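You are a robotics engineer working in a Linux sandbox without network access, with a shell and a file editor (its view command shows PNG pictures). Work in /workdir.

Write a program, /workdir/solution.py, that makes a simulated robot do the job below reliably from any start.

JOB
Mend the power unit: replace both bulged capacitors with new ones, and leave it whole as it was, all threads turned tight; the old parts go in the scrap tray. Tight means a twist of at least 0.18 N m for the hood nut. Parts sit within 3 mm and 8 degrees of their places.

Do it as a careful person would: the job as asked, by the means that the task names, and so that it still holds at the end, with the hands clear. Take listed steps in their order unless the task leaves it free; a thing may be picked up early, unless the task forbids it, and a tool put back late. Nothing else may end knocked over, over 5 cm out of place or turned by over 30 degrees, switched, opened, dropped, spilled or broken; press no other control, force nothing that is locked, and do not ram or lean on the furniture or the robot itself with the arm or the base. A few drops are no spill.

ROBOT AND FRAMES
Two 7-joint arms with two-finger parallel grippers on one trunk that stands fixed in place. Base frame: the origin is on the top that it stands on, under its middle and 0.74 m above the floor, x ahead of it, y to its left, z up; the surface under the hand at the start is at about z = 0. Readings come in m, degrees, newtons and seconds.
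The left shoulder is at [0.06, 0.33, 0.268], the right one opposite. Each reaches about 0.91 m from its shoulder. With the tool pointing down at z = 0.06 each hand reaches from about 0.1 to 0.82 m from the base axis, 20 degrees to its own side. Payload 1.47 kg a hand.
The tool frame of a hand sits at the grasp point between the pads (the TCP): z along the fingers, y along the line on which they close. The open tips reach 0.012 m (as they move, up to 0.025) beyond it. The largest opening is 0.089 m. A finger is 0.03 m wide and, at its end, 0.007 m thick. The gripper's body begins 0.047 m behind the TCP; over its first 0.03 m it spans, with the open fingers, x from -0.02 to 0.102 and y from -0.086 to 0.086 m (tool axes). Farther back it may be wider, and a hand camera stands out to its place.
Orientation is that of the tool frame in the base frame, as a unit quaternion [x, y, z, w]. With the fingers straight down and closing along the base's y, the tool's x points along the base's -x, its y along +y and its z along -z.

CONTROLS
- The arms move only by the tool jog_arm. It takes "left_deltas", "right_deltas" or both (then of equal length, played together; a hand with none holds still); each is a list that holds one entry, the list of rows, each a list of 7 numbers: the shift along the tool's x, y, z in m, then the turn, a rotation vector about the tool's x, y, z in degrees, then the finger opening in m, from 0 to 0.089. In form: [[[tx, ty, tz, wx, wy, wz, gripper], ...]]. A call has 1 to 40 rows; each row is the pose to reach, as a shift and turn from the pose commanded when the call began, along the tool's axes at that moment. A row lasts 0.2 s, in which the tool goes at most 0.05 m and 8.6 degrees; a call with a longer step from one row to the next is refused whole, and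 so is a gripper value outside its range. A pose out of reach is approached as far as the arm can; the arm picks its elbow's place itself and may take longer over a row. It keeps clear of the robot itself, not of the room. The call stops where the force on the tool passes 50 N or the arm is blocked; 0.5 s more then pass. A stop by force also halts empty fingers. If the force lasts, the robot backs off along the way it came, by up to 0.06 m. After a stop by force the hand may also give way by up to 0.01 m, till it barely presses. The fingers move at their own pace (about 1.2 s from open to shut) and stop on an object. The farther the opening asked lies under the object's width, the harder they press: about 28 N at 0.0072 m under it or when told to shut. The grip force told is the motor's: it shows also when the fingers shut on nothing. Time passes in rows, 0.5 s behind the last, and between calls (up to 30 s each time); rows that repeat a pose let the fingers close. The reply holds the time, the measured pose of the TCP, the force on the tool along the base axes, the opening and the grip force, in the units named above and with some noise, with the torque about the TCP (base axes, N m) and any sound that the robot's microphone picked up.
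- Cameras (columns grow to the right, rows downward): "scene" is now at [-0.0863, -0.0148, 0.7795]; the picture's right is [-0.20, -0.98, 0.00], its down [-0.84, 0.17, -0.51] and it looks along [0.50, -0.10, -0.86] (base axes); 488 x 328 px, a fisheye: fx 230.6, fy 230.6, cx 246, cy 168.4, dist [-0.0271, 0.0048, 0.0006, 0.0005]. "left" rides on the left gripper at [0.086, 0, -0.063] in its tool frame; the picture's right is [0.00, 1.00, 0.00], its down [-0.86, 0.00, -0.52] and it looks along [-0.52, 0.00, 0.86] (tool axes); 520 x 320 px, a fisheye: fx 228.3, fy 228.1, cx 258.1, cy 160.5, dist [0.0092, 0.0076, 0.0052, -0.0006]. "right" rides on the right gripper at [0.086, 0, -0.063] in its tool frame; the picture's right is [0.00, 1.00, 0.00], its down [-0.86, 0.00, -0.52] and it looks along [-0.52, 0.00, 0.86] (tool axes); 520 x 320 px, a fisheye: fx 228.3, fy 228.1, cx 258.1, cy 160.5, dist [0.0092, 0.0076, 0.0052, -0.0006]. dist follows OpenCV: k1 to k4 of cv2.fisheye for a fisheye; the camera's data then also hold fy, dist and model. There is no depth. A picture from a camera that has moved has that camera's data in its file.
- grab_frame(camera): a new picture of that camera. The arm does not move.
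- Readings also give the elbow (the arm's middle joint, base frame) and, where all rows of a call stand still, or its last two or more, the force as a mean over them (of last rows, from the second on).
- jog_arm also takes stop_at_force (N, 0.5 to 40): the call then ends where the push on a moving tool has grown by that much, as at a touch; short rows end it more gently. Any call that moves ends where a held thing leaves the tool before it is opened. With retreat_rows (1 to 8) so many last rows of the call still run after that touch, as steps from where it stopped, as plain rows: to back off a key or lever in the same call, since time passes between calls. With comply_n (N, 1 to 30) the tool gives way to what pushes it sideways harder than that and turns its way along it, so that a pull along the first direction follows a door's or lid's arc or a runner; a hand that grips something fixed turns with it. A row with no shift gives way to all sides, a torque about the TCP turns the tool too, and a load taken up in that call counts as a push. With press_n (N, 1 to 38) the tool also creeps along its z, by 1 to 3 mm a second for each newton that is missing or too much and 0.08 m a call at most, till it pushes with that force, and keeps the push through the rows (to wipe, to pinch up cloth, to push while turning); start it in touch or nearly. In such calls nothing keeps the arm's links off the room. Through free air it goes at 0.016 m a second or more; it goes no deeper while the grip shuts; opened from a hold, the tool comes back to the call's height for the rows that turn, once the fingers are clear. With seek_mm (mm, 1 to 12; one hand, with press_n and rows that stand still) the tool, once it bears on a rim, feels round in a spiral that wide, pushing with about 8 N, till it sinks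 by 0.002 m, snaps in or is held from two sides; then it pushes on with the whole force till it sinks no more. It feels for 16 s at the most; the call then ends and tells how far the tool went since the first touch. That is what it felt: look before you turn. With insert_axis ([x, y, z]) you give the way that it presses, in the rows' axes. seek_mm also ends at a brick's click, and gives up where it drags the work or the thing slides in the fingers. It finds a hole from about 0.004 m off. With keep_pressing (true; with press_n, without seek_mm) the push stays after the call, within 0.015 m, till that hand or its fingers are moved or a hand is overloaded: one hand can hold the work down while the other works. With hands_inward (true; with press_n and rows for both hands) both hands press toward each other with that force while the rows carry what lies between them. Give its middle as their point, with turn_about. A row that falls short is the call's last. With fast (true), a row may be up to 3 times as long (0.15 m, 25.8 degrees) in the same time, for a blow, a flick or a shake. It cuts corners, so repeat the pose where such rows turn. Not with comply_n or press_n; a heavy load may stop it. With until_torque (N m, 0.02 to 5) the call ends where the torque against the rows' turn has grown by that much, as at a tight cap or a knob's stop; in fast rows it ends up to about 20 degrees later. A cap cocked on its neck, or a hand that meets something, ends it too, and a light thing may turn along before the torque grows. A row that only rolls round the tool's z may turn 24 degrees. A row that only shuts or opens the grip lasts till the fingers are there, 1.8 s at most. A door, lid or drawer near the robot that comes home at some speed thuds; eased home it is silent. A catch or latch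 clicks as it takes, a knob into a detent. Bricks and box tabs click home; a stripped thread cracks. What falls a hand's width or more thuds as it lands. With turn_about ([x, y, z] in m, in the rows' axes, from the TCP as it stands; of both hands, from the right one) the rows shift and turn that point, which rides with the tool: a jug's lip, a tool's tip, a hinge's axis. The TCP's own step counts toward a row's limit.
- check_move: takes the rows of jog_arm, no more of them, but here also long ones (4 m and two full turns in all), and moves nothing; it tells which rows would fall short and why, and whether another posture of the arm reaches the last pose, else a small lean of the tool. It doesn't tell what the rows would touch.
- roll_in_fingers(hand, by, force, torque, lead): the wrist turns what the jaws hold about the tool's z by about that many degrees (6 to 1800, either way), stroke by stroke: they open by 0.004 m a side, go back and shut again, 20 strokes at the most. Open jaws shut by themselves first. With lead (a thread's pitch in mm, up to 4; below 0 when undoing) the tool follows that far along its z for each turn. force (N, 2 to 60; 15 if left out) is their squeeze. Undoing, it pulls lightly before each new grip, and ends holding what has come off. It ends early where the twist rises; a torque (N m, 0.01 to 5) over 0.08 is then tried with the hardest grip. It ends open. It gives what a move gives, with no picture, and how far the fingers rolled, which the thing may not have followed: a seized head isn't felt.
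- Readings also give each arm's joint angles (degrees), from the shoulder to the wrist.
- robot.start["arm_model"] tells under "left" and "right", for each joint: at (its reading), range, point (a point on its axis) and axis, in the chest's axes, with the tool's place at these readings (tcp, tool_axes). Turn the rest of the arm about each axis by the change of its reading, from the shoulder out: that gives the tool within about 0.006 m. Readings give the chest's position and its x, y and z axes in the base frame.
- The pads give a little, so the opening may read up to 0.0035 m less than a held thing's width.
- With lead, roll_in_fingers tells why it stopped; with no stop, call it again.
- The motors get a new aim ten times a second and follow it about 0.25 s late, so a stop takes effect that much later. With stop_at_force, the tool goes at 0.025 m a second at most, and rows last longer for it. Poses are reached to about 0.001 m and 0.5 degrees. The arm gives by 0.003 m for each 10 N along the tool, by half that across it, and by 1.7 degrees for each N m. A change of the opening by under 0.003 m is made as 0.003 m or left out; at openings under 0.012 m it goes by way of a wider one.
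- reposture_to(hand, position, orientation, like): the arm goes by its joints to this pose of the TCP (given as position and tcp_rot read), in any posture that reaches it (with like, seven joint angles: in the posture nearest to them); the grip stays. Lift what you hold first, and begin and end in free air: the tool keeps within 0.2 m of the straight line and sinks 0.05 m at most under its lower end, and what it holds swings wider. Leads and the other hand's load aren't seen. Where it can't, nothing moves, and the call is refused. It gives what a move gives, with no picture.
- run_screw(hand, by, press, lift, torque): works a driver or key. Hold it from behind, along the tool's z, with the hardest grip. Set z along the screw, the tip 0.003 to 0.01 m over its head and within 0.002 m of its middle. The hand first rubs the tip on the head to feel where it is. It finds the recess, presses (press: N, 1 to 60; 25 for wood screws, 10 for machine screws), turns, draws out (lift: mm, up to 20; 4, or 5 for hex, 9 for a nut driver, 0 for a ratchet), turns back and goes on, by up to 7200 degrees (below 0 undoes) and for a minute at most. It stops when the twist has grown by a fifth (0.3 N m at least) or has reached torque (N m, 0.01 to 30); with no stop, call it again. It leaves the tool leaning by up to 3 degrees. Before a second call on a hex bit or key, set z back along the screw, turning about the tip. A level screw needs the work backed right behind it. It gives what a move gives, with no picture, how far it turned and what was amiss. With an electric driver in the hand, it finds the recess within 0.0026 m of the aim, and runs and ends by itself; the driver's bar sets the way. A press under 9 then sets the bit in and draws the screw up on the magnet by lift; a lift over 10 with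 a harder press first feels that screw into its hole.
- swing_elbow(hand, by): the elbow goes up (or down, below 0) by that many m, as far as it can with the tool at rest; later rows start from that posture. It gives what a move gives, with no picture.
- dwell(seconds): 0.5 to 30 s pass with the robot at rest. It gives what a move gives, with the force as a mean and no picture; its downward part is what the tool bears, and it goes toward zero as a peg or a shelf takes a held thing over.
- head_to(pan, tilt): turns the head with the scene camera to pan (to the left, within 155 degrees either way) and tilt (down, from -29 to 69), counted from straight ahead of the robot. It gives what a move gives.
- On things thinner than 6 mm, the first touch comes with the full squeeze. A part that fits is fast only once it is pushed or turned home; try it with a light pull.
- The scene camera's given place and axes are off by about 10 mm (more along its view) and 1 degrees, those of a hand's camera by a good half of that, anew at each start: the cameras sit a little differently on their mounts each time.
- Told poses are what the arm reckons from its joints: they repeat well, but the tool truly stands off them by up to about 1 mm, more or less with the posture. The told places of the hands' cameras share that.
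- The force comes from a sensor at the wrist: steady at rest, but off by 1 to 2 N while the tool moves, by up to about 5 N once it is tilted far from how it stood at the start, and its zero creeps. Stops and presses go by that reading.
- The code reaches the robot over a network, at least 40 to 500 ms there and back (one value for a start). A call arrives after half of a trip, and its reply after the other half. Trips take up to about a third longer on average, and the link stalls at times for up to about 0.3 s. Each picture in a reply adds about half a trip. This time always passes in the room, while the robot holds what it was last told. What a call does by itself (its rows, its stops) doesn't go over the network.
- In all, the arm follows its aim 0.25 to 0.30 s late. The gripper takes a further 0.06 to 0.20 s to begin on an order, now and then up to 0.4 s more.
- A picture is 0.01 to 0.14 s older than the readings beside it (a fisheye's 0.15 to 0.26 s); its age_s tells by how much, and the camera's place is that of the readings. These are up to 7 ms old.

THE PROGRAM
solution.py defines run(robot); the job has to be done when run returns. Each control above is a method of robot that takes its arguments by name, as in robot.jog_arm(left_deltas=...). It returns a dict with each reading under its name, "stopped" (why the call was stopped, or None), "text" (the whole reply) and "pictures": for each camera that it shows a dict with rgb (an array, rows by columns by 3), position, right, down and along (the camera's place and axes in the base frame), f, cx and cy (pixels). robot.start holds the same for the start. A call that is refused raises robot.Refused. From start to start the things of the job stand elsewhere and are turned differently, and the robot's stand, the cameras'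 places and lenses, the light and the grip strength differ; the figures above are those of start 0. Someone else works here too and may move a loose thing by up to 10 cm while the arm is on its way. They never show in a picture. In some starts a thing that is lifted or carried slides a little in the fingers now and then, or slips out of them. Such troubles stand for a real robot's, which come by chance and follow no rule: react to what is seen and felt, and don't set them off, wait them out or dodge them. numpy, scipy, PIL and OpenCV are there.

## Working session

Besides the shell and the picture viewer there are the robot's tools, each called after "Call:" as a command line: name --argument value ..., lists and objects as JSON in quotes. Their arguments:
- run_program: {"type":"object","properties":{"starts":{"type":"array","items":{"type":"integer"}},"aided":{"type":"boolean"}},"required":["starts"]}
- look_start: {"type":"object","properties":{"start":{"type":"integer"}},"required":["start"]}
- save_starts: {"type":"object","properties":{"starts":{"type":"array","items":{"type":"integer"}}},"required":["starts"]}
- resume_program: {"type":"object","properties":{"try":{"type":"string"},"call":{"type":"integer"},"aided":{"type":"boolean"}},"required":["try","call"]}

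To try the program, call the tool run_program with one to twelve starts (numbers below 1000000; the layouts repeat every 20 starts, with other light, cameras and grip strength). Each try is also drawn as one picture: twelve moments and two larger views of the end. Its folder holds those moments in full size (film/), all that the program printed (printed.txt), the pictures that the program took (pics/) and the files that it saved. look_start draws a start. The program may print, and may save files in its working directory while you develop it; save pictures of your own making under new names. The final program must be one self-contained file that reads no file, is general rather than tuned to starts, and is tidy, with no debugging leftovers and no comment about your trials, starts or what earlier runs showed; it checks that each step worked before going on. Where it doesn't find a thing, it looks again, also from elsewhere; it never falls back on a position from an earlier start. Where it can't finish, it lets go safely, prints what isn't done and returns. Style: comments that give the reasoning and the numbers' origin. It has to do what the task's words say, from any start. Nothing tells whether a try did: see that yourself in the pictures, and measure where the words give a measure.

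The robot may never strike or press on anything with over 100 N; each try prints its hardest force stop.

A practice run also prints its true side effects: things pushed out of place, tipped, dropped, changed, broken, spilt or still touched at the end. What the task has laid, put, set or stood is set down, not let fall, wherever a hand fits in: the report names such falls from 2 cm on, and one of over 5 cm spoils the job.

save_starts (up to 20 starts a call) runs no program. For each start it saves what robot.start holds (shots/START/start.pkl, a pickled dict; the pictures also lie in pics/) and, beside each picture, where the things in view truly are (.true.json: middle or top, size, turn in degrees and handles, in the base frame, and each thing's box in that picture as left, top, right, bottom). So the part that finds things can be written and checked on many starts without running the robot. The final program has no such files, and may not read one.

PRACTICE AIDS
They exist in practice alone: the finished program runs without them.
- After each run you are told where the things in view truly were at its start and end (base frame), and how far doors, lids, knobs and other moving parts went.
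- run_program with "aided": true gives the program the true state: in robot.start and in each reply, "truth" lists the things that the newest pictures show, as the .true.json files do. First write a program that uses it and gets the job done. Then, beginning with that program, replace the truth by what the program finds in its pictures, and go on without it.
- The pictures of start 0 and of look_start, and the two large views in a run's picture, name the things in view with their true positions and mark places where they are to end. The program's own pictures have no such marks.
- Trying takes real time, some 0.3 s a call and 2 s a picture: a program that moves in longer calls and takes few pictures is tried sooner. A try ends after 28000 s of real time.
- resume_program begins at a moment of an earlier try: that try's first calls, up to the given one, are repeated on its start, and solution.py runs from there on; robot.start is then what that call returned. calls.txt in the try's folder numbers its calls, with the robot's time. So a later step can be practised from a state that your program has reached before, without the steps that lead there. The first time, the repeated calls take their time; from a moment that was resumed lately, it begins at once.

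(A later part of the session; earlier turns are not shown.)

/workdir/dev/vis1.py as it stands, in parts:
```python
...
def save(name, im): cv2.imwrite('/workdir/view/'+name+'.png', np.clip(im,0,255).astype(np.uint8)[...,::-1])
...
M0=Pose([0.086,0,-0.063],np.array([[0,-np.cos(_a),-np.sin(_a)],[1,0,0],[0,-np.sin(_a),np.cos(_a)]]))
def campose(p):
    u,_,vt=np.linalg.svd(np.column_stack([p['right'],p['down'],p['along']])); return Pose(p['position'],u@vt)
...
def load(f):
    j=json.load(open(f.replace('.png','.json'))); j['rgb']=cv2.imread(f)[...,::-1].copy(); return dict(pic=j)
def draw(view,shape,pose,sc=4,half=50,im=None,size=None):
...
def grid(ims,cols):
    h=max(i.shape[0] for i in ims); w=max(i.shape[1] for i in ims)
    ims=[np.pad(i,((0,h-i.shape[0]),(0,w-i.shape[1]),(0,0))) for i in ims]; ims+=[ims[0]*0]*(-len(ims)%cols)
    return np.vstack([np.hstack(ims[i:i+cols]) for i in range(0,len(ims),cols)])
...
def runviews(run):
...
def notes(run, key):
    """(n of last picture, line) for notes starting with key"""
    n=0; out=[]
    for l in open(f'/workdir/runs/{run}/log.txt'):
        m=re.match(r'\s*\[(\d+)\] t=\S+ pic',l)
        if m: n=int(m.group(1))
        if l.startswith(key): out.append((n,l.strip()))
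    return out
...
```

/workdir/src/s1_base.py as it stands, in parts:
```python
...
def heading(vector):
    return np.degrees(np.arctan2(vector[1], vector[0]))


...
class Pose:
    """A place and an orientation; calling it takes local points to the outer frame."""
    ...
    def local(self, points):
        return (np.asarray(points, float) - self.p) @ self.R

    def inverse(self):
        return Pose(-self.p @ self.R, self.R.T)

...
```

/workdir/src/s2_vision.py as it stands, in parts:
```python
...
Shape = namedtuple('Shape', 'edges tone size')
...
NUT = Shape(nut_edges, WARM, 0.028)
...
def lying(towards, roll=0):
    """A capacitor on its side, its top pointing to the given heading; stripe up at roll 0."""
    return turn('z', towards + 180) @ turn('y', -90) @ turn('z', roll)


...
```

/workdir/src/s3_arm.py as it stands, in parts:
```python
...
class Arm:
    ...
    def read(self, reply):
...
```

```bash
cd /workdir; cat src/hooks.py src/d_all.py src/d_x.py src/d_spare.py; cat dev/ed.py dev/lg.sh dev/vis1.py dev/t2.py dev/t4.py; ls runs | tail -30
```

```text
# ---------------------------------------------------------------------------- DEV HOOKS
import sys, pickle, base64, zlib, traceback, time
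np.set_printoptions(suppress=True, linewidth=250, precision=2)
def _f(x):
    if isinstance(x, (float, np.floating)): return f'{x:.4g}' if abs(x) < 0.1 else f'{x:.2f}'
    if isinstance(x, dict): return '{' + ', '.join(f'{k}: {_f(v)}' for k, v in x.items()) + '}'
    if isinstance(x, (list, tuple)): return '(' + ', '.join(_f(v) for v in x) + ')'
    return str(x)
class Spy:
    def __init__(s, robot, n0=0):
        s._r, s.start, s.Refused, s.n, s.t, s.truth, s.seen = robot, robot.start, robot.Refused, n0, 0, None, {}
    def __getattr__(s, name):
        def call(**kw):
            r = getattr(s._r, name)(**kw); s.n += 1
            s.t = r.get('time_s', s.t)
            assert s.t < CAP_T, 'time cap'
            if r.get('truth'): s.truth = r['truth']
            side = 'right' if 'right_deltas' in kw else 'left'
            opt = {k: v for k, v in kw.items() if not k.endswith('deltas')}
            extra = [l for l in r['text'].split('\n') if not l.startswith(('left_', 'right_', 'time_s', 'chest', 'head pan', 'stopped', 'taken', 'truth'))]
            if name == 'check_move': print(f'  [{s.n}] check', r['text'][:150].replace('\n', ' '))
            elif name == 'grab_frame': print(f'  [{s.n}] t={s.t} pic')
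            else:
                R = Rotation.from_quat(r[side + '_tcp_rot']).as_matrix()
                rows = len(kw[side + '_deltas'][0]) if side + '_deltas' in kw else ''
                print(f"  [{s.n}] t={s.t} {side[0]}{rows} {opt or ''} p={np.round(np.array(r[side+'_position'])*1000,1)} yaw={heading(R[:,1])-90:.1f} lean={np.degrees(np.arctan2(R[2,0],-R[2,2])):.1f} F={r[side+'_contact_force']} Tz={r[side+'_wrist_torque'][2]} w={r[side+'_gripper_width']} q={np.round(r[side+'_joint angles']).astype(int)} {'STOP ' + str(r['stopped'])[:90] if r['stopped'] else ''}", *[e[:160] for e in extra])
            sys.stdout.flush()
            return r
        return call
Job.note = lambda self, *w: print('*', *[_f(x) for x in w])
_look, _views = Job.look, []
def _spied_look(self):
    v = _look(self)
    _views.append(dict(n=self.robot.n, tool=(v.tool.p, v.tool.R), mount=(self.mount.p, self.mount.R), truth=self.robot.truth,
                       unit=self.unit and (self.unit.p, self.unit.R), w=self.arm.width))
    pickle.dump(_views, open('views.pkl', 'wb'))
    return v
Job.look = _spied_look
def _pack(x):
    if isinstance(x, Pose): return ('@P', x.p.tolist(), x.R.tolist())
    if isinstance(x, Stance): return ('@S', x.p.tolist(), float(x.yaw), float(x.lean))
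    if isinstance(x, np.ndarray): return ('@A', x.tolist())
    if isinstance(x, np.generic): return x.item()
    if isinstance(x, dict): return {k: _pack(v) for k, v in x.items()}
    if isinstance(x, list): return [_pack(v) for v in x]
    return x
def _unpack(x):
    if isinstance(x, tuple) and x and x[0] == '@P': return Pose(x[1], np.array(x[2]))
    if isinstance(x, tuple) and x and x[0] == '@S': return Stance(np.array(x[1]), x[2], x[3])
    if isinstance(x, tuple) and x and x[0] == '@A': return np.array(x[1])
    if isinstance(x, dict): return {k: _unpack(v) for k, v in x.items()}
    if isinstance(x, list): return [_unpack(v) for v in x]
    return x
def checkpoint(job, k):
    st = dict(step=k, n=job.robot.n, job=_pack({a: b for a, b in job.__dict__.items() if a not in ('robot', 'arm')}),
              arm=_pack({a: getattr(job.arm, a) for a in ('aim', 'opening', 'holding')}))
    open('states.txt', 'a').write(repr(st) + '\n')
def restore(robot, st):
    job = Job.__new__(Job); job.robot = robot; job.arm = Arm(robot, 'left')
    job.__dict__.update(_unpack(st['job'])); job.arm.__dict__.update(_unpack(st['arm']))
    return job
STATE, TRIES, CAP_T = None, 3, 1400
def dev_run(robot, body):
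    out = sys.stdout; sys.stdout = open('log.txt', 'w'); msg = 'END ok'
    print('*', __import__('os').getcwd())
    spy = Spy(robot, STATE['n'] if STATE else 0)
    try:
        body(restore(spy, STATE) if STATE else Job(spy))
    except Exception as e:
        traceback.print_exc(file=sys.stdout); msg = f'END {type(e).__name__} {e}'[:200]
    print(msg, spy.t); sys.stdout.close(); sys.stdout = out
    print(msg, spy.t, [l.strip()[:70] for l in open('log.txt') if l[0] not in ' *=ETD<\n'][:6])
START = int(__import__('os').getcwd().split('start')[-1]) if 'start' in __import__('os').getcwd() else -1
def do_steps(job, which=range(99)):
    for k, (name, step, *args) in enumerate(job.steps()):
        if k not in which or STATE and k < STATE['step']: continue
        print('==', k, name, job.robot.t); checkpoint(job, k)
        job.attempt(step, *args, tries=TRIES)
    checkpoint(job, 99)
def run(robot): dev_run(robot, do_steps)
_mate, _grip, _collar = Job.mate, Job.grip, collar_shows
def grip_x(self, name, pose, stance, width):
    _grip(self, name, pose, stance, width)
    shape = {'left nut': NUT, 'right nut': NUT, 'hood': HOOD, 'clamp bar': BAR, 'capacitor': HELD_CAP}[name]
    v = self.look(); g = v.tool @ self.held
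    m = fit([v], shape, search(v, shape, g.p, 0.006, [g.R])[0].pose)
    self.note('REF', name, m.quality, v.tool.local(m.pose.p) * 1000, self.held.p * 1000)
def mate_x(self, shape, seat, entry, home):
    arm = self.arm
    trials = [(0, 0, 0), (2, 0, 0), (0, 2, 0), (-2, 0, 0), (0, -2, 0), (-2, 2, 0)]
    if shape is HELD_CAP: trials += [(0, 0, 7), (1, 0, -12)]
    elif shape is not NUT: trials += [(0, 0, 0.7), (1, 1, -0.7)]
    for dx, dy, dyaw in trials:
        arm.go(raised(self.seat_stance(shape, seat), entry + 0.006))
        view = self.look(); self.recheck(shape, view)
        if shape is not HOOD: self.check_unit(view)
        st0 = self.seat_stance(shape, seat)
        R = tool_pose(st0).R
        st = Stance(st0.p + R @ [dx / 1000, dy / 1000, 0], st0.yaw + dyaw, st0.lean)
        arm.go(raised(st, entry + 0.003), exact=True)
        e0 = (arm.pose.p - raised(st, entry + 0.003).p) @ R * 1000; y0 = arm.measured(st.yaw).yaw - st.yaw; t0 = self.robot.t
        ok = home(st)
        self.note('TRIAL', self.load, (dx, dy, dyaw), ok, 'servo', e0[:2], y0, 'end', (arm.pose.p - st0.p) @ R * 1000, arm.measured(st.yaw).yaw - st0.yaw, arm.force, self.robot.t - t0)
        arm.feel(arm.aim._replace(p=at_height(arm.aim.p, st.p[2] + entry + 0.006)), 25)
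    _mate(self, shape, seat, entry, home)
def body(job):
    global collar_shows
    Job.grip, Job.mate = grip_x, mate_x
    g = START % 3
    if g == 0:
        do_steps(job, [0, 1, 2, 3])
        count = [0]
        def fake(view, nut):
            count[0] += 1
            return 2.0 if count[0] <= 2 else _collar(view, nut)
        collar_shows = fake
        do_steps(job, [13, 14, 15, 16, 17])
    elif g == 1:
        do_steps(job, [0, 1, 2, 3, 4, 5, 11, 12, 17])
    else:
        do_steps(job, [0, 1, 2, 3, 4, 5, 6])
        for y in job.bulged:
            def again():
                job.sight_unit(); job.pull(y); job.mate(HELD_CAP, job.socket(y), PIN_H, job.push_home); job.release(0.035, 0.04); job.filled.add(y)
            job.attempt(again, tries=1)
def run(robot): dev_run(robot, body)
def body(job):
    do_steps(job, 0, 1)
    _ub = unit_blocks
    job.blocks = lambda b=job.blocks: b() + [Block(job.unit @ Pose([0, 0, 0.09]), 0.063, 0.114)]
    held = job.get_spare()
    job.recheck(HELD_CAP, held, job.look())
    job.arm.go(raised(job.arm.aim, 0.03))
    job.recheck(HELD_CAP, held, job.look())
def run(robot): dev_run(robot, body)
def sub(f, old, new, count=1):
    p='/workdir/src/'+f; s=open(p).read()
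    assert s.count(old)>=1, ('missing', old[:60])
    assert count!=1 or s.count(old)==1, ('ambiguous', old[:60])
    open(p,'w').write(s.replace(old,new))
def cut(f, a, b, new):
    p='/workdir/src/'+f; s=open(p).read()
    assert s.count(a)==1, ('start', s.count(a), a[:60])
    i=s.index(a); j=s.index(b,i+1) if b else len(s)
    open(p,'w').write(s[:i]+new+s[j:])
#!/bin/bash
# compact log view: lg.sh run [from [to]]
sed -e 's/left joints allow a turn about the tool.s z of: \[[^]]*\]//; s/right joints allow.*//' -e 's/  */ /g' -e 's/, / /g' -e "s/{'stop_at_force': \([0-9.]*\)}/sf\1/" -e 's/STOP stopped in row \([0-9]*\) (left hand): the force on the tool changed by as much as was asked.\{0,8\}/TOUCH r\1/' -e 's/ lean=-\?0\.[0-2]//' /workdir/runs/$1/log.txt | grep -v '^ *\[[0-9]*\] t=[0-9.]* pic' | grep -v '^ *File\|~~\|^  *[a-z]\|^$\|^During' | awk -v a="${2:-0}" -v b="${3:-99999}" '{ if (match($0,/^ *\[[0-9]+\]/)) { n=substr($0,RSTART,RLENGTH); gsub(/[^0-9]/,"",n); n+=0 } if (n>=a+0 && n<=b+0) print }' | { if [ -z "$Q" ]; then sed 's/ q=\[[^]]*\]//'; else cat; fi; } | cut -c1-${W:-260}
import pickle, glob, json, time, sys
exec(open('/workdir/src/s1_base.py').read()); exec(open('/workdir/src/s2_vision.py').read())
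def save(name, im): cv2.imwrite('/workdir/view/'+name+'.png', np.clip(im,0,255).astype(np.uint8)[...,::-1])
def shots(d): return [pickle.load(open(f,'rb')) for f in sorted(glob.glob(f'/workdir/runs/{d}/shot_*.pkl'))]
_a=np.arctan2(0.5175,0.8557)
M0=Pose([0.086,0,-0.063],np.array([[0,-np.cos(_a),-np.sin(_a)],[1,0,0],[0,-np.sin(_a),np.cos(_a)]]))
def campose(p):
    u,_,vt=np.linalg.svd(np.column_stack([p['right'],p['down'],p['along']])); return Pose(p['position'],u@vt)
def mkview(s,mount=M0):
    t=campose(s['pic'])@M0.inverse()
    if 'p' in s: t.p=np.array(s['p'])
    return View(s['pic'],t,mount,0.089)
def load(f):
    j=json.load(open(f.replace('.png','.json'))); j['rgb']=cv2.imread(f)[...,::-1].copy(); return dict(pic=j)
def draw(view,shape,pose,sc=4,half=50,im=None,size=None):
    c=view.pixels(pose.p); 
    if size: sc=size/(2*half)
    Mx=np.array([[-sc,0,sc*(half+c[0])],[0,-sc,sc*(half+c[1])]])
    n=int(2*half*sc)
    im=cv2.warpAffine(255*(view.rgb/255)**0.7,Mx,(n,n),flags=cv2.INTER_CUBIC)
    im=np.clip(im,0,255).astype(np.uint8)
    for a,b in view.pixels(pose(shape.edges(pose.local(view.eye.p))))@Mx[:,:2].T+Mx[:,2]:
        m=(a+b)/2; cv2.circle(im,tuple(int(v*16) for v in m),16,(0,255,0),-1,cv2.LINE_AA,4)
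    return im
def grid(ims,cols):
    h=max(i.shape[0] for i in ims); w=max(i.shape[1] for i in ims)
    ims=[np.pad(i,((0,h-i.shape[0]),(0,w-i.shape[1]),(0,0))) for i in ims]; ims+=[ims[0]*0]*(-len(ims)%cols)
    return np.vstack([np.hstack(ims[i:i+cols]) for i in range(0,len(ims),cols)])
def tr(s,name): return [t for t in s['truth'] if t['name']==name and 'centre' in t]
for _f in ('s3_arm','s4_hand','s5_job'): exec(open(f'/workdir/src/{_f}.py').read())
np.set_printoptions(suppress=True, linewidth=200, precision=2)
def runviews(run):
    vs=pickle.load(open(f'/workdir/runs/{run}/views.pkl','rb'))
    fs=sorted(glob.glob(f'/workdir/runs/{run}/pics/*_left.png'),key=lambda f:int(f.split('/')[-1].split('_')[0]))
    fs=[f for f in fs if not f.endswith('/000_left.png')]
    pics=[load(f)['pic'] for f in fs]
    out={}; k=0
    for v in vs:
        t=Pose(*v['tool']); e=t(M0.p)
        while k<len(pics) and np.linalg.norm(np.array(pics[k]['position'])-e)>0.004: k+=1
        if k>=len(pics): break
        w=View(pics[k],t,Pose(*v['mount']),v['w']); w.truth=v['truth']; w.unit=v['unit'] and Pose(*v['unit']); w.file=fs[k]; w.w=v['w']; out[v['n']]=w; k+=1
    return out
def fakejob(v,hood_on=True):
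    j=Job.__new__(Job); j.unit=v.unit; j.site=v.unit; j.loose={} if hood_on else {"hood":Pose()}; j.mount=v.tool.inverse()@v.eye; j.tray=j.holder=None; j.filled=set(SOCKETS); j.note=lambda *a:print('   *',*a); return j
import re
def notes(run, key):
    """(n of last picture, line) for notes starting with key"""
    n=0; out=[]
    for l in open(f'/workdir/runs/{run}/log.txt'):
        m=re.match(r'\s*\[(\d+)\] t=\S+ pic',l)
        if m: n=int(m.group(1))
        if l.startswith(key): out.append((n,l.strip()))
    return out
def step_views(run,k):
    on=False; out=[]
    for l in open(f'/workdir/runs/{run}/log.txt'):
        if l.startswith('== '): on=int(l.split()[1])==k
        m=re.match(r'\s*\[(\d+)\] t=\S+ pic',l)
        if m and on: out.append(int(m.group(1)))
    return out
def full(view,shape,pose,sc=2):
    im=cv2.resize(255*(view.rgb/255)**0.7,None,fx=sc,fy=sc,interpolation=cv2.INTER_CUBIC); im=np.clip(im,0,255).astype(np.uint8)
    if shape:
        pc=pose(shape.edges(pose.local(view.eye.p))).mean(1)
        for m,s in zip((view.pixels(pc)+0.5)*sc-0.5,view.shows(pc)): cv2.circle(im,tuple(int(v*16) for v in m),16,(0,255,0) if s else (255,0,255),-1,cv2.LINE_AA,4)
    return im
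FLIP=np.diag([-1.0,1.0,-1.0])
import re,glob,sys
N=[(0,0),(0,0),(1.3,0),(-1.3,0),(0,1.3),(0,-1.3)]
nums=lambda s:[float(x) for x in re.findall(r'-?\d+\.?\d*(?:e-?\d+)?',s)]
for d in sorted(glob.glob('/workdir/runs/%s_*'%sys.argv[1])):
    step=None; k=0; line=''
    for l in open(d+'/log.txt'):
        if l.startswith('== '):
            if line and step in (9,10): print(d[-3:],step,line)
            step=int(l.split()[1]); k=0; line=''
        if step in (9,10):
            v=nums(l)
            if l.startswith('* drag'): line+=' drag'
            if l.startswith('* aside'): line+=' aside'
            if l.startswith('* stood'): line+=f' stood{v[0]:.0f}/{v[1]*1000:.1f}'; k=0
            if l.startswith('* standing'): line+=' s'
            if l.startswith('* held'): h=f'q{v[0]:.2f}({v[1]:.1f},{v[2]:.1f},{v[4]%360-180:.0f})'
            if l.startswith('* touch'): line+=f' {h} T{v[2]:.1f}'
            if l.startswith('* pushed'): line+=f'>{v[2]:.1f}'
            if l.startswith('* new'): line+=f' new{v[0]:.2f} z{v[8]:.1f}'
            if l[0] not in ' *=': line+=' !'+l[:40].strip()
import re,glob,sys
nums=lambda s:[float(x) for x in re.findall(r'-?\d+\.?\d*(?:e-?\d+)?',s)]
for d in sorted(glob.glob('/workdir/runs/%s_*'%sys.argv[1])):
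    print(d[-7:]); line=''
    for l in open(d+'/log.txt'):
        v=nums(l)
        if l.startswith('* REF'): print('  REF',l.split()[2],'q%.2f seen(%.1f %.1f) pick(%.1f %.1f %.1f)'%(v[0],v[1],v[2],v[4],v[5],v[6]))
        if l.startswith('* held'): line+=' h%.2f(%.1f %.1f %.1f)'%(v[0],v[1],v[2],(v[4]+45)%90-45)
        if l.startswith(('* sunk','* touch','* pushed','* sought')): line+=' %s%.1f'%(l[2:4],v[2])
        if l.startswith('* TRIAL'):
            print('   ',tuple(v[:3]),line,'OK' if 'True' in l else 'FAIL','servo(%.1f %.1f %.1f) end(%.1f %.1f %.1f) F%.0f,%.0f t%.0f'%(v[3],v[4],v[5],v[6],v[7],v[9],v[10],v[11],v[13])); line=''
        if l.startswith('== ') or l[0] not in ' *=\nTD':
            if line: print('    final',line); line=''
            if l[0]!='=': print('  !',l.strip()[:80])
015_start58
016_start41
016_start45
016_start49
016_start52
017_start41
018_start60
018_start61
018_start62
018_start63
018_start64
018_start65
018_start66
018_start67
018_start72
018_start75
018_start76
018_start78
019_start80
019_start81
019_start82
019_start83
019_start84
019_start85
019_start86
019_start87
019_start88
019_start89
019_start90
019_start91
```

```bash
cd /workdir; cat > dev/m1.py <<'EOF'
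exec(open('/workdir/dev/vis1.py').read())
# told camera pose vs TCP reading, over many pictures of a run
import os
for run in ['018_start60','018_start61','018_start62','018_start63','019_start80','019_start81','019_start82']:
    lines=open(f'/workdir/runs/{run}/log.txt').read().split('\n')
    vs=runviews(run)
    last=None; out=[]
    for l in lines:
        m=re.match(r'\s*\[(\d+)\] t=\S+ l\d+ .*p=\[([^\]]*)\] yaw=(\S+) lean=(\S+)',l)
        if m: last=(np.array([float(x) for x in m.group(2).split()])/1000,float(m.group(3)),float(m.group(4)))
        m=re.match(r'\s*\[(\d+)\] t=\S+ pic',l)
        if m and int(m.group(1)) in vs and last:
            v=vs[int(m.group(1))]
            cam=campose(v.lens)
            out.append(np.r_[(cam.p-last[0])@v.tool.R*1000, v.tool.local(cam.p)*1000, Rotation.from_matrix(M0.R.T@v.tool.R.T@cam.R).as_rotvec(degrees=True)])
    out=np.array(out); print(run,len(out),out.mean(0),out.std(0))
EOF
python3 dev/m1.py; cat start0/pics/000_left.json; python3 - <<'EOF'
import pickle,numpy as np
from scipy.spatial.transform import Rotation
np.set_printoptions(suppress=True,precision=2,linewidth=200)
for k in range(20):
    s=pickle.load(open(f'/workdir/shots/{k}/start.pkl','rb'))
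    p=s['pictures']['left']; R=Rotation.from_quat(s['left_tcp_rot']).as_matrix()
    print(k,(np.array(p['position'])-s['left_position'])@R*1000, np.array(p['along'])@R*100, np.array(p['right'])@R*100,s['left_position'],p['position'])
print(s.keys()); print(p.keys()); print(s['text'])
EOF
```

```text
018_start60 91 [ 85.54   0.4  -63.78  86.9    0.53 -63.7    0.05   0.12  -0.06] [0.31 0.52 0.22 0.   0.   0.   0.   0.   0.  ]
018_start61 41 [ 87.02   0.55 -63.84  86.87  -0.75 -63.87   0.01   0.01  -0.07] [0.54 0.25 0.31 0.   0.   0.   0.   0.   0.  ]
018_start62 25 [ 85.61  -0.   -63.65  86.47   0.77 -63.67   0.04   0.05   0.11] [0.36 0.4  0.18 0.   0.   0.   0.   0.   0.  ]
018_start63 57 [ 86.64  -0.73 -63.76  84.97  -0.4  -63.77   0.05  -0.02   0.01] [0.25 0.44 0.16 0.   0.   0.   0.   0.   0.  ]
019_start80 18 [ 85.44   0.5  -64.12  87.     0.51 -63.6    0.22   0.09  -0.01] [0.38 0.78 0.15 0.   0.   0.   0.   0.   0.  ]
019_start81 23 [ 86.93  -0.58 -63.55  85.3   -0.4  -63.7   -0.07  -0.02  -0.03] [0.39 0.69 0.15 0.   0.   0.   0.   0.   0.  ]
019_start82 46 [ 86.31  -0.8  -63.79  85.07   0.53 -63.67   0.15  -0.05   0.03] [0.45 0.42 0.19 0.   0.   0.   0.   0.   0.  ]
{"position": [0.2768, 0.1475, 0.373], "right": [0.0004, 1.0, -0.0009], "down": [0.8561, 0.0001, 0.5168], "along": [0.5168, -0.0009, -0.8561], "f": 228.3, "cx": 258.1, "cy": 160.5, "fy": 228.1, "dist": [0.0092, 0.0076, 0.0052, -0.0006], "model": "fisheye", "age_s": 0.214}0 [ 86.4   0.9 -63.7] [-51.68  -0.09  85.61] [ -0.04 100.     0.09] [0.3632, 0.1466, 0.3093] [0.28 0.15 0.37]
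1 [ 85.7   0.5 -63.6] [-51.62   0.15  85.65] [ -0.03 100.    -0.19] [0.357, 0.1604, 0.3169] [0.27 0.16 0.38]
2 [ 86.97  -0.15 -63.67] [-51.64   0.06  85.63] [ -0.11 100.    -0.14] [0.4029, 0.228, 0.2723] [0.32 0.23 0.34]
3 [ 85.93  -0.83 -63.33] [-51.85   0.23  85.52] [  0.1 100.   -0.2] [0.3366, 0.2007, 0.361] [0.25 0.2  0.42]
4 [ 86.6    0.43 -63.7 ] [-51.73  -0.09  85.59] [  0.07 100.     0.15] [0.4557, 0.2012, 0.3143] [0.37 0.2  0.38]
5 [ 85.9   -0.97 -63.6 ] [-51.63   0.04  85.64] [  0.16 100.     0.04] [0.445, 0.266, 0.2627] [0.36 0.27 0.33]
6 [ 85.9   1.  -63.9] [-51.71  -0.09  85.59] [ -0.06 100.     0.07] [0.4051, 0.3827, 0.2864] [0.32 0.38 0.35]
7 [ 86.9   0.6 -63.8] [-51.72  -0.07  85.58] [  0.04 100.     0.11] [0.4128, 0.2089, 0.2703] [0.33 0.21 0.33]
8 [ 87.13   0.7  -63.83] [-51.74   0.01  85.58] [  0.13 100.     0.07] [0.3477, 0.3058, 0.3596] [0.26 0.31 0.42]
9 [ 86.7   -1.03 -63.8 ] [-51.66  -0.16  85.62] [ -0.11 100.     0.12] [0.4152, 0.2053, 0.3155] [0.33 0.2  0.38]
10 [ 86.67  -0.7  -63.57] [-51.62  -0.03  85.65] [  0.02 100.     0.05] [0.4157, 0.2033, 0.2849] [0.33 0.2  0.35]
11 [ 85.5   1.1 -63.8] [-51.61  -0.02  85.65] [ -0.02 100.     0.02] [0.458, 0.2099, 0.2641] [0.37 0.21 0.33]
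12 [ 85.33  -0.77 -63.63] [-51.8    0.03  85.54] [  0.01 100.    -0.04] [0.4053, 0.2801, 0.3264] [0.32 0.28 0.39]
13 [ 85.33   0.03 -64.03] [-51.79  -0.19  85.55] [ -0.01 100.     0.21] [0.4149, 0.2046, 0.3067] [0.33 0.2  0.37]
14 [ 85.2  -0.9 -63. ] [-51.79  -0.09  85.54] [ -0.11 100.     0.04] [0.4771, 0.4055, 0.3107] [0.39 0.4  0.37]
15 [ 85.9  -1.2 -63.9] [-51.72  -0.13  85.58] [ -0.02 100.     0.15] [0.4121, 0.2111, 0.3245] [0.33 0.21 0.39]
16 [ 87.   -0.3 -63.6] [-51.75  -0.01  85.56] [  0.14 100.     0.1 ] [0.3519, 0.3004, 0.3343] [0.26 0.3  0.4 ]
17 [ 85.83  -0.8  -63.43] [-51.86   0.02  85.51] [  0.19 100.     0.09] [0.422, 0.1899, 0.275] [0.34 0.19 0.34]
18 [ 86.7   0.5 -63.5] [-51.89  -0.08  85.49] [ -0.15 100.     0.01] [0.3644, 0.1441, 0.3379] [0.28 0.14 0.4 ]
19 [ 85.57   0.57 -63.77] [-51.54  -0.11  85.69] [ -0.18 100.     0.03] [0.4195, 0.1965, 0.2991] [0.33 0.2  0.36]
dict_keys(['stopped', 'text', 'time_s', 'left_position', 'left_tcp_rot', 'left_contact_force', 'left_wrist_torque', 'left_gripper_width', 'left_gripper_force', 'left_joint angles', 'left_elbow', 'right_position', 'right_tcp_rot', 'right_contact_force', 'right_wrist_torque', 'right_gripper_width', 'right_gripper_force', 'right_joint angles', 'right_elbow', 'chest position', 'chest axes', 'head pan, tilt', 'pictures', 'arm_model'])
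dict_keys(['position', 'right', 'down', 'along', 'f', 'cx', 'cy', 'fy', 'dist', 'model', 'age_s', 'rgb'])
time_s: 0.0
left_position: [0.4195, 0.1965, 0.2991]
left_tcp_rot: [-0.001, 1.0, 0.0, 0.001]
left_contact_force: [0.0, 0.0, 0.0]
left_wrist_torque: [0.0, 0.0, 0.0]
left_gripper_width: 0.0887
left_gripper_force: 0.2
left_joint angles: [84.6, -33.1, -50.5, 122.7, -25.2, 80.7, -136.5]
left_elbow: [0.088, 0.4649, 0.5319]
right_position: [0.3788, -0.0997, 0.3114]
right_tcp_rot: [0.0, 1.0, 0.0, 0.0]
right_contact_force: [0.0, 0.0, 0.0]
right_wrist_torque: [0.0, 0.0, 0.0]
right_gripper_width: 0.0887
right_gripper_force: 0.2
right_joint angles: [47.9, -17.0, -10.4, 120.3, -3.1, 76.4, -141.3]
right_elbow: [0.043, -0.363, 0.5631]
chest position: [-0.0, -0.0, 0.2681]
chest axes: [[1.0, -0.0002, 0.0], [0.0002, 1.0, 0.0], [0.0, 0.0, 1.0]]
head pan, tilt: [24.6, 40.8]
```

View /workdir/start0/pics/000_scene.png

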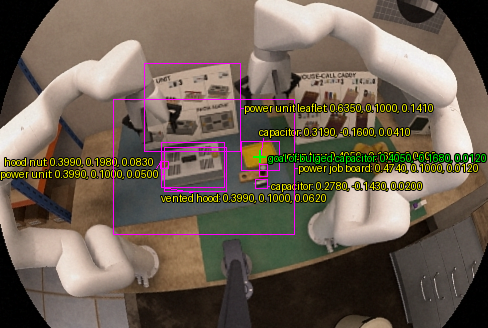

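```bash
cd /workdir; cat > dev/m2.py <<'EOF'
exec(open('/workdir/dev/vis1.py').read())
for run in sys.argv[1:]:
    lines=open(f'/workdir/runs/{run}/log.txt').read().split('\n')
    vs=runviews(run)
    last=None; out=[]
    for l in lines:
        m=re.match(r'\s*\[(\d+)\] t=\S+ l\d+ .*p=\[([^\]]*)\] yaw=(\S+) lean=(\S+)',l)
        if m: last=(np.array([float(x) for x in m.group(2).split()])/1000,float(m.group(3)),float(m.group(4)))
        m=re.match(r'\s*\[(\d+)\] t=\S+ pic',l)
        if m and int(m.group(1)) in vs and last:
            v=vs[int(m.group(1))]
            cam=campose(v.lens); t=cam@Pose([0.086,0,-0.0635],M0.R).inverse()
            out.append(np.r_[(t.p-last[0])*1000,last[0]*1000,last[1],last[2]])
    out=np.array(out); print(run,len(out),out.mean(0)[:3],out.std(0)[:3])
    if run==sys.argv[1]: print(out[:40])
EOF
python3 dev/m2.py 018_start60 018_start61 018_start62 018_start63 018_start64 019_start80 019_start81 019_start82 019_start83; W=200 dev/lg.sh 018_start60 0 22
```

```text
018_start60 91 [-0.8   0.49  0.22] [0.2  0.2  0.22]
[[  -0.69    0.69    0.36  360.4   120.1   270.4  -179.9    -0.2 ]
 [  -0.67    0.66    0.23  402.1   100.7   171.6  -105.      0.1 ]
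 [  -0.54    0.46    0.22  372.6   151.6   172.   -180.1     0.1 ]
 [  -0.35    0.58    0.34  372.3    51.    171.7  -180.      0.1 ]
 [  -0.82    0.25    0.23  361.9   101.4   172.6  -270.      0.1 ]
 [  -1.      0.36    0.25  442.6   101.5   172.3  -269.8     0.  ]
 [  -0.94    0.58   -0.13  343.9   422.5   219.8  -269.8     0.1 ]
 [  -1.09    0.69   -0.02  398.    198.7   135.     89.8     0.  ]
 [  -1.07    0.26   -0.05  443.9   421.7   219.8  -270.      0.1 ]
 [  -0.69    0.22    0.4   397.6     2.3   134.7    89.9     0.1 ]
 [  -1.06    0.19    0.32  393.5   331.4   219.8    89.8    -0.  ]
 [  -0.76    0.68    0.4   398.2    81.2   166.4    89.8    -0.2 ]
 [  -0.79    0.57    0.    397.3   100.4   144.9    89.8    -0.  ]
 [  -0.67    0.4     0.27  393.5   462.2   220.2    89.8     0.1 ]
 [  -0.94    0.69    0.35  397.3   104.8   164.7    89.8     0.1 ]
 [  -0.61    0.59    0.25  397.    100.3   133.6    89.8     0.1 ]
 [  -0.98    0.63    0.18  398.1    79.5   154.8    89.6    -0.1 ]
 [  -0.8     0.44   -0.16  344.4   146.2   150.3  -180.1    -0.1 ]
 [  -0.37    0.67    0.1   344.2    57.4   150.   -180.2    -0.1 ]
 [  -0.68    0.37    0.4   396.9  -160.9   134.9    89.7    -0.1 ]
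 [  -0.8     0.4     0.43  397.7    79.9   108.2    89.8    -0.1 ]
 [  -0.67    0.69    0.42  403.6  -147.7   134.8    89.8    -0.1 ]
 [  -1.16   -0.03   -0.57  403.8  -147.4   135.   -269.8    -0.1 ]
 [  -1.15    0.64    0.42  398.2   167.9   107.8    90.      0.1 ]
 [  -0.74    0.51    0.58  402.9  -148.    134.5  -270.      0.1 ]
 [  -0.83    0.68    0.3   404.1  -148.1   135.4    89.8     0.2 ]
 [  -0.4     0.51    0.25  397.7    80.9   154.9    90.      0.2 ]
 [  -0.49    0.6     0.53  403.1  -148.8   134.6    89.8     0.2 ]
 [  -0.75    0.41    0.14  317.4   -76.5   135.   -270.      0.2 ]
 [  -0.41    0.33    0.08  262.9  -158.6   125.1  -180.1    -0.2 ]
 [  -0.68    0.64    0.22  317.4  -103.9   124.4    89.8     0.1 ]
 [  -0.78    0.46    0.05  318.6  -159.8   107.1    89.8    -0.  ]
 [  -0.86    0.33    0.41  318.3  -159.6    66.4    89.8     0.1 ]
 [  -0.84    0.57    0.42  397.2    80.8    81.4  -270.     -0.1 ]
 [  -0.83    0.27    0.11  398.1    81.5    81.6  -269.7     0.2 ]
 [  -0.69    0.38    0.13  399.6    81.6    81.9  -270.     -0.3 ]
 [  -1.02    0.41    0.22  398.7    79.3   108.7  -269.5    -0.1 ]
 [  -0.82    0.46    0.45  397.4    80.6   155.4  -270.     -0.1 ]
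 [  -0.99    0.44    0.21  403.8  -147.7   134.8    90.      0.2 ]
 [  -0.87    0.79    0.04  317.8   -76.3   135.8    89.5    -0.3 ]]
018_start61 41 [-0.6  -1.16  0.33] [0.19 0.24 0.31]
018_start62 25 [-0.14  0.51  0.09] [0.2  0.28 0.18]
018_start63 57 [ 0.89 -0.67  0.18] [0.26 0.21 0.16]
018_start64 105 [0.43 0.48 0.03] [0.2  0.21 0.19]
019_start80 18 [-1.08  0.22  0.3 ] [0.22 0.21 0.15]
019_start81 23 [ 1.08 -0.68  0.15] [0.19 0.21 0.16]
019_start82 46 [ 1.11 -0.17  0.06] [0.21 0.31 0.19]
019_start83 33 [-0.78  0.16  0.12] [0.18 0.22 0.15]
* /workdir/runs/018_start60
== 0 clear the right arm away 0
 [1] t=4.2 r17 p=[ 200.1 -600.7 359.1] yaw=-90.0 lean=0.3 F=[-0.6 -0.1 0.0] Tz=0.0 w=0.0889 
== 1 find the unit 4.2
 [2] t=9.4 l23 p=[360.4 120.1 270.4] yaw=-179.9 F=[0.0 -0.1 -0.1] Tz=0.0 w=0.0889 
* hood 0.97 [402. 101.11 86.94] 0.03807
 [4] t=14.3 l10 p=[402.1 100.7 171.6] yaw=-105.0 F=[0.1 0.1 -0.1] Tz=0.0 w=0.0889 
 [6] t=17.2 l10 p=[372.6 151.6 172. ] yaw=-180.1 F=[-0.1 0.0 -0.2] Tz=0.0 w=0.0889 
 [8] t=18.8 l4 p=[372.3 51. 171.7] yaw=-180.0 F=[0.1 0.0 -0.1] Tz=0.0 w=0.0889 
 [10] t=22.0 l12 p=[361.9 101.4 172.6] yaw=-270.0 F=[0.0 -0.2 0.0] Tz=0.0 w=0.0889 
 [12] t=23.5 l3 p=[442.6 101.5 172.3] yaw=-269.8 F=[0.0 -0.1 -0.1] Tz=0.0 w=0.0889 
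* calibrated 0.22 [398.03 100.27 77. ] -0.18 [-4.31 -1.33 9.32]
== 2 take the left nut off 23.5
 [14] t=27.9 l9 p=[343.9 422.5 219.8] yaw=-269.8 F=[0.0 -0.3 -0.1] Tz=0.0 w=0.0889 
 [16] t=30.4 l8 p=[398. 198.7 135. ] yaw=89.8 F=[-0.2 0.0 -0.1] Tz=0.0 w=0.0399 
* unit 0.61 [-0.5 0.8 -0. ] -0.00878
 [18] t=31.6 l2 p=[398.7 198.6 128.7] yaw=89.8 F=[-0.2 -0.2 0.0] Tz=0.0 w=0.0399 
 [19] t=32.7 l2 p=[398.7 198.6 128.7] yaw=89.8 F=[0.0 -0.3 0.1] Tz=0.0 w=0.0399 
 [20] t=34.5 l5 sf7 p=[398.2 197.8 104.3] yaw=89.8 F=[-0.1 0.0 0.0] Tz=0.01 w=0.0399 
 [21] t=39.9 l17 p=[399. 198. 105.3] yaw=-67.4 F=[3.3 -0.8 -0.2] Tz=-0.02 w=0.028 
 [22] t=46.9 l26 p=[399. 198.2 105.9] yaw=-64.5 F=[3.3 -0.6 -0.3] Tz=-0.01 w=0.028 
```

```bash
cd /workdir; cat > dev/m3.py <<'EOF'
exec(open('/workdir/dev/vis1.py').read())
for run in sys.argv[1:]:
    lines=open(f'/workdir/runs/{run}/log.txt').read().split('\n')
    vs=runviews(run)
    last=None; A=[];B=[]
    for l in lines:
        m=re.match(r'\s*\[(\d+)\] t=\S+ l\d+ .*p=\[([^\]]*)\] yaw=(\S+) lean=(\S+)',l)
        if m: last=(np.array([float(x) for x in m.group(2).split()])/1000,float(m.group(3)),float(m.group(4)))
        m=re.match(r'\s*\[(\d+)\] t=\S+ pic',l)
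        if m and int(m.group(1)) in vs and last:
            v=vs[int(m.group(1))]
            cam=campose(v.lens); R=cam.R@M0.R.T
            A.append(np.hstack([R[:2,:2],np.eye(2)])); B.append((cam.p-last[0]-R[:,2]*-0.0637)[:2]*1000)
    f=lambda n:np.linalg.lstsq(np.vstack(A[:n]),np.concatenate(B[:n]),rcond=None)[0]
    r=np.array([b-a[:,:2]@[86,0] for a,b in zip(A,B)])
    print(run,len(A),f(999),f(6),'b6',r[:6].mean(0),'1st half',r[:len(r)//2].mean(0),'2nd',r[len(r)//2:].mean(0))
EOF
python3 dev/m3.py $(ls runs | grep '^01[89]'); grep -n grab -A2 runs/018_start60/calls.txt | head; ls runs/018_start60
```

```text
018_start60 91 [86.17  0.14 -0.71  0.63] [86.25  0.05 -0.8   0.57] b6 [-0.68  0.5 ] 1st half [-0.78  0.5 ] 2nd [-0.82  0.47]
018_start61 41 [86.27  0.01 -0.62 -0.92] [86.27 -0.02 -0.61 -0.95] b6 [-0.46 -0.99] 1st half [-0.59 -1.1 ] 2nd [-0.62 -1.21]
018_start62 25 [86.26 -0.11 -0.26  0.71] [86.32 -0.15 -0.3   0.64] b6 [-0.1   0.66] 1st half [-0.13  0.52] 2nd [-0.14  0.51]
018_start63 57 [86.24  0.    0.88 -0.45] [86.39 -0.03  0.76 -0.54] b6 [ 0.97 -0.59] 1st half [ 0.87 -0.71] 2nd [ 0.91 -0.62]
018_start64 105 [86.22 -0.03  0.39  0.65] [86.32 -0.17  0.52  0.64] b6 [0.72 0.68] 1st half [0.47 0.52] 2nd [0.4  0.45]
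018_start65 108 [88.47 -0.04 -0.41  1.1 ] [88.45 -0.04 -0.43  1.06] b6 [0.91 0.66] 1st half [ 0.08 -0.82] 2nd [-0.18 -1.08]
018_start66 105 [86.24 -0.05 -1.05 -0.05] [86.19 -0.12 -0.96 -0.07] b6 [-0.84 -0.03] 1st half [-0.96 -0.24] 2nd [-1.   -0.21]
018_start67 106 [86.25 -0.03  0.81 -0.38] [86.31  0.04  0.76 -0.4 ] b6 [ 0.93 -0.47] 1st half [ 0.88 -0.55] 2nd [ 0.84 -0.6 ]
018_start72 117 [86.28 -0.   -0.03  0.91] [86.5   0.11 -0.32  0.99] b6 [-0.07  0.84] 1st half [-0.01  0.7 ] 2nd [0.01 0.65]
018_start75 87 [86.18  0.1  -0.52 -0.62] [86.35  0.12 -0.65 -0.64] b6 [-0.49 -0.77] 1st half [-0.56 -0.78] 2nd [-0.61 -0.76]
018_start76 125 [86.17  0.12  0.43 -0.96] [86.22  0.11  0.38 -0.93] b6 [ 0.48 -1.03] 1st half [ 0.35 -1.09] 2nd [ 0.34 -1.12]
018_start78 83 [86.23 -0.11  0.68  0.34] [86.24 -0.16  0.63  0.37] b6 [0.78 0.42] 1st half [0.77 0.2 ] 2nd [0.8  0.15]
019_start80 18 [86.26  0.14 -1.07  0.42] [86.4   0.04 -1.16  0.35] b6 [-0.96  0.26] 1st half [-1.01  0.27] 2nd [-1.15  0.18]
019_start81 23 [86.22  0.03  1.05 -0.51] [86.19  0.01  1.02 -0.51] b6 [ 1.12 -0.55] 1st half [ 1.07 -0.64] 2nd [ 1.09 -0.72]
019_start82 46 [86.52 -0.07  0.98  0.23] [86.5   0.01  1.01  0.26] b6 [1.28 0.17] 1st half [ 1.17 -0.11] 2nd [ 1.05 -0.24]
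019_start83 33 [86.23 -0.01 -0.82  0.34] [86.28 -0.06 -0.9   0.29] b6 [-0.73  0.28] 1st half [-0.8   0.16] 2nd [-0.76  0.16]
019_start84 36 [86.14 -0.01 -0.49  0.98] [86.19  0.02 -0.55  0.98] b6 [-0.45  0.94] 1st half [-0.52  0.87] 2nd [-0.42  0.85]
019_start85 46 [86.31  0.12 -0.81  0.69] [86.31  0.17 -0.76  0.68] b6 [-0.62  0.53] 1st half [-0.81  0.43] 2nd [-0.9   0.41]
019_start86 20 [86.25  0.03 -1.08  0.22] [86.2   0.01 -1.09  0.19] b6 [-0.98  0.15] 1st half [-1.03  0.05] 2nd [-1.01  0.07]
019_start87 49 [86.22 -0.12 -0.21  1.09] [86.3  -0.09 -0.23  1.06] b6 [-0.06  1.06] 1st half [-0.05  0.94] 2nd [-0.11  0.89]
019_start88 65 [86.23  0.23 -0.14 -0.81] [86.21  0.29 -0.25 -0.83] b6 [-0.19 -1.02] 1st half [-0.3  -1.03] 2nd [-0.31 -1.03]
019_start89 40 [86.26  0.06 -1.04 -0.38] [86.23  0.07 -0.98 -0.31] b6 [-0.86 -0.39] 1st half [-1.04 -0.56] 2nd [-1.05 -0.63]
019_start90 38 [86.22 -0.19 -1.1  -0.69] [86.19 -0.14 -1.1  -0.63] b6 [-0.97 -0.59] 1st half [-0.94 -0.83] 2nd [-0.9  -0.89]
019_start91 58 [86.19  0.05  0.36 -0.91] [86.33  0.08  0.1  -0.92] b6 [ 0.26 -1.02] 1st half [ 0.34 -1.06] 2nd [ 0.37 -1.07]
3:3 9.5 s grab_frame
4-4 14.3 s jog_arm
5:5 14.5 s grab_frame
6-6 17.2 s jog_arm
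7:7 17.3 s grab_frame
8-8 18.8 s jog_arm
9:9 18.9 s grab_frame
10-10 22.0 s jog_arm
11:11 22.1 s grab_frame
12-12 23.5 s jog_arm
calls.txt
film
film.png
log.txt
pics
printed.txt
solution.py
states.txt
views.pkl
```

```bash
cd /workdir; cp -r src src_bak3; grep -n 'clamp bar\|^== ' runs/019_start88/log.txt | cut -c1-170 | head -24; for r in 81 84 87 90; do echo $r; grep -n '^\* pick.*nut\|REF.*nut\|stood\|^[a-z]' runs/019_start$r/log.txt | cut -c1-150; done
```

```text
2:== 0 clear the right arm away 0
4:== 1 find the unit 4.8
19:== 2 take the left nut off 26.3
43:== 3 take the right nut off 113.9
69:== 4 take the hood off 203.2
94:== 5 take the clamp bar off 237.4
99:* locate clamp bar 0.94 [348.81 147.43  75.4 ] -0.09359
102:* pick clamp bar 0.95 [348.65 148.59  74.77] -0.10 [-0. -0.  1.] 2.34
108:* REF clamp bar 0.87 [-18.62  -0.42  18.1 ] [-17.72   0.    18.1 ]
114:* laid clamp bar 9.539e-05
117:== 11 put the clamp bar back 266.8
123:* locate clamp bar 0.97 [351.52 489.4    3.57] 89.87
127:* pick clamp bar 0.82 [351.1  484.02  16.02] 89.60 [ 0. -0.  1.] 2.73
133:* REF clamp bar 0.91 [-25.82  -0.49  18.7 ] [-18.11   0.    18.68]
145:* TRIAL clamp bar (0, 0, 0) True servo [0.17 0.36] -0.01977 end [-1.83 -0.74  0.17] -0.01908 [-0.2 -0.5  0.7] 9.20
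157:* TRIAL clamp bar (2, 0, 0) True servo [0.35 0.26] 0.06435 end [-0.46 -1.03  0.07] 0.06383 [ 0.  -0.3  0.4] 6.90
168:* TRIAL clamp bar (0, 2, 0) True servo [-0.18 -0.35] 0.0392 end [-0.89 -0.75  0.27] -0.12 [-0.5  0.   1. ] 6.10
179:* TRIAL clamp bar (-2, 0, 0) True servo [-0.02  0.18] -0.05395 end [-1.62 -0.23  0.17] -0.05395 [-0.5  0.1  1.1] 4.00
191:* TRIAL clamp bar (0, -2, 0) True servo [-0.91  0.06] -0.07352 end [-0.9  -0.14  0.37] -0.23 [-0.5 -0.1  0.7] 5.20
202:* TRIAL clamp bar (-2, 2, 0) True servo [-0.29  0.06] -0.13 end [-1.81 -0.94  0.97] -1.85 [-4.7 -2.8 11.5] 20.80
215:* TRIAL clamp bar (0, 0, 0.70) True servo [-0.13 -0.46] -0.30 end [-1.93 -0.04  0.77] 0.15 [-0.2  0.   0.2] 5.60
226:* TRIAL clamp bar (1, 1, -0.70) True servo [ 0.49 -0.04] 0.0005035 end [-1.11  0.18  0.97] -0.54 [-0.4 -0.1  1.5] 7.00
244:* locate clamp bar 0.94 [348.85 147.53  75.36] -0.39
245:* back clamp bar [ 0.21 -1.23  0.36] -0.30
81
81:* pick left nut 0.97 [346.53 344.89  20.65] 92.70 [0. 0. 1.] 2.00
87:* REF left nut 0.78 [-1.95 -0.2  29.3 ] [ 0.15  0.   28.95]
98:* stood 150.00 0.0019 [-0.5 -0.1  0.5]
108:* pick left nut 0.64 [ 284.15 -207.34   22.37] 136.14 [ 0.84 -0.53  0.07] 3.41
112:put back: the fingers met something on the way down
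123:* pick left nut 0.65 [ 284.17 -207.18   22.7 ] -146.15 [ 0.85 -0.53  0.07] 3.40
127:put back: the fingers met something on the way down
138:* pick left nut 0.67 [ 284.14 -206.9    22.51] 74.18 [ 0.85 -0.52  0.07] 3.97
142:put back: the fingers met something on the way down
84
84:* pick left nut 0.98 [342.64 397.91  21.7 ] 71.67 [ 0. -0.  1.] 2.00
90:* REF left nut 0.75 [ 2.17  1.26 29.07] [ 0.92  0.   29.29]
103:* stood 135.00 0.0052 [-0.1  0.3  0.7]
118:* pick left nut 0.74 [ 282.73 -184.33   17.63] -11.79 [-0.  0.  1.] 1.47
121:put back: the fingers met something on the way down
138:* pick left nut 0.98 [ 351.43 -232.18   20.73] 6.88 [-0.  0.  1.] 0.30
143:* REF left nut 0.82 [ 0.25  1.22 14.87] [-0.82  0.   14.87]
184:put back: the unit has moved
203:* pick left nut 0.98 [ 352.01 -230.77   21.38] -2.51 [0. 0. 1.] 0.36
209:* REF left nut 0.80 [ 1.15  1.27 14.23] [-0.23  0.   14.22]
230:put back: the unit has moved
232:setting down: the part slipped out of the fingers
87
81:* pick left nut 0.97 [343.63 398.74  21.05] 84.81 [ 0. -0.  1.] 2.00
87:* REF left nut 0.79 [ 0.73  1.07 29.46] [ 0.1   0.   29.57]
98:* stood 150.00 0.0001 [ 0.1 -0.2  1. ]
108:* pick left nut 0.61 [280.21 -83.31  22.08] 93.59 [ 0.88 -0.47  0.1 ] 3.27
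111:put back: the fingers met something on the way down
122:* pick left nut 0.77 [278.75 -82.42  21.41] 66.43 [ 0.91 -0.42 -0.01] 2.13
127:* REF left nut 0.45 [ 0.48  2.31 14.5 ] [ 0.78  0.   14.49]
139:* stood 135.00 0.0004 [ 0.2 -0.2  0.7]
149:* pick left nut 0.95 [251.46 -91.54  19.98] -13.95 [-0.  0.  1.] 0.92
155:* REF left nut 0.66 [ 3.21  1.31 28.8 ] [ 0.32  0.   29.3 ]
167:* stood 135.00 0.0003 [ 0.3 -0.2  0.8]
182:* pick left nut 0.72 [ 263.11 -102.3    20.45] -150.12 [ 0.71 -0.71 -0.04] 0.88
188:* REF left nut 0.34 [-2.48 -3.91 14.23] [-0.26  0.   14.25]
200:* stood 135.00 0.0002 [ 0.2 -0.1  1.1]
210:* pick left nut 0.97 [249.35 -89.07  20.27] -42.31 [-0. -0.  1.] 0.18
215:* REF left nut 0.80 [-0.18  1.29 14.14] [-0.43  0.   14.13]
319:put back: the left nut is not in its place
331:* pick left nut 0.91 [401.97 189.9   89.48] -42.04 [0. 0. 1.] 0.21
337:* REF left nut 0.83 [ 0.22  1.37 14.94] [-0.23  0.   14.91]
358:put back: the unit has moved
360:setting down: the hand fell short of its goal
90
83:* pick left nut 0.98 [341.46 396.39  20.86] 82.79 [-0.  0.  1.] 2.00
88:* REF left nut 0.80 [ 0.07 -0.32 29.16] [-0.08  0.   29.19]
100:* stood 135.00 0.0047 [0.4 0.5 1.3]
114:put back: something is in the way
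138:* pick left nut 0.98 [ 283.56 -222.29   21.52] -4.89 [-0. -0.  1.] 0.40
144:* REF left nut 0.85 [ 0.53 -0.37 15.78] [-0.19  0.   15.78]
176:put back: the unit has moved
178:setting down: the part slipped out of the fingers
204:* pick left nut 0.47 [256.37 -74.39  43.53] -70.83 [-0.23 -0.96 -0.17] 0.48
205:put back: the left nut is no longer where it was seen
```

```bash
cd /workdir; cat > dev/c1.py <<'EOF'
exec(open('/workdir/dev/vis1.py').read())
ims=[]
for run in ['019_start87','019_start84','019_start90','019_start81']:
    vs=runviews(run)
    for n,l in notes(run,'* pick left nut'):
        v=[float(x) for x in re.findall(r'-?\d+\.?\d*(?:e-?\d+)?',l)]
        p=np.array(v[1:4])/1000; up=np.array(v[5:8])
        pose=Pose(p) if up[2]>0.7 else Pose(p,lying(heading(up)))
        im=draw(vs[n],NUT,pose,half=36,size=220); cv2.putText(im,f'{run[-2:]} {n} {v[0]} {v[-1]}',(2,14),0,0.45,(255,255,0)); ims.append(im)
    for n,l in notes(run,'* REF left nut'):
        v=[float(x) for x in re.findall(r'-?\d+\.?\d*(?:e-?\d+)?',l)]
        pose=Pose(vs[n].tool(np.array(v[1:4])/1000))
        im=draw(vs[n],Shape(lambda e:np.zeros((0,2,3)),0,0),pose,half=36,size=220); cv2.putText(im,f'{run[-2:]} {n} held',(2,14),0,0.45,(255,255,0)); ims.append(im)
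save('a',grid(ims[:28],7))
EOF
python3 dev/c1.py
```

```text
(no output)
```

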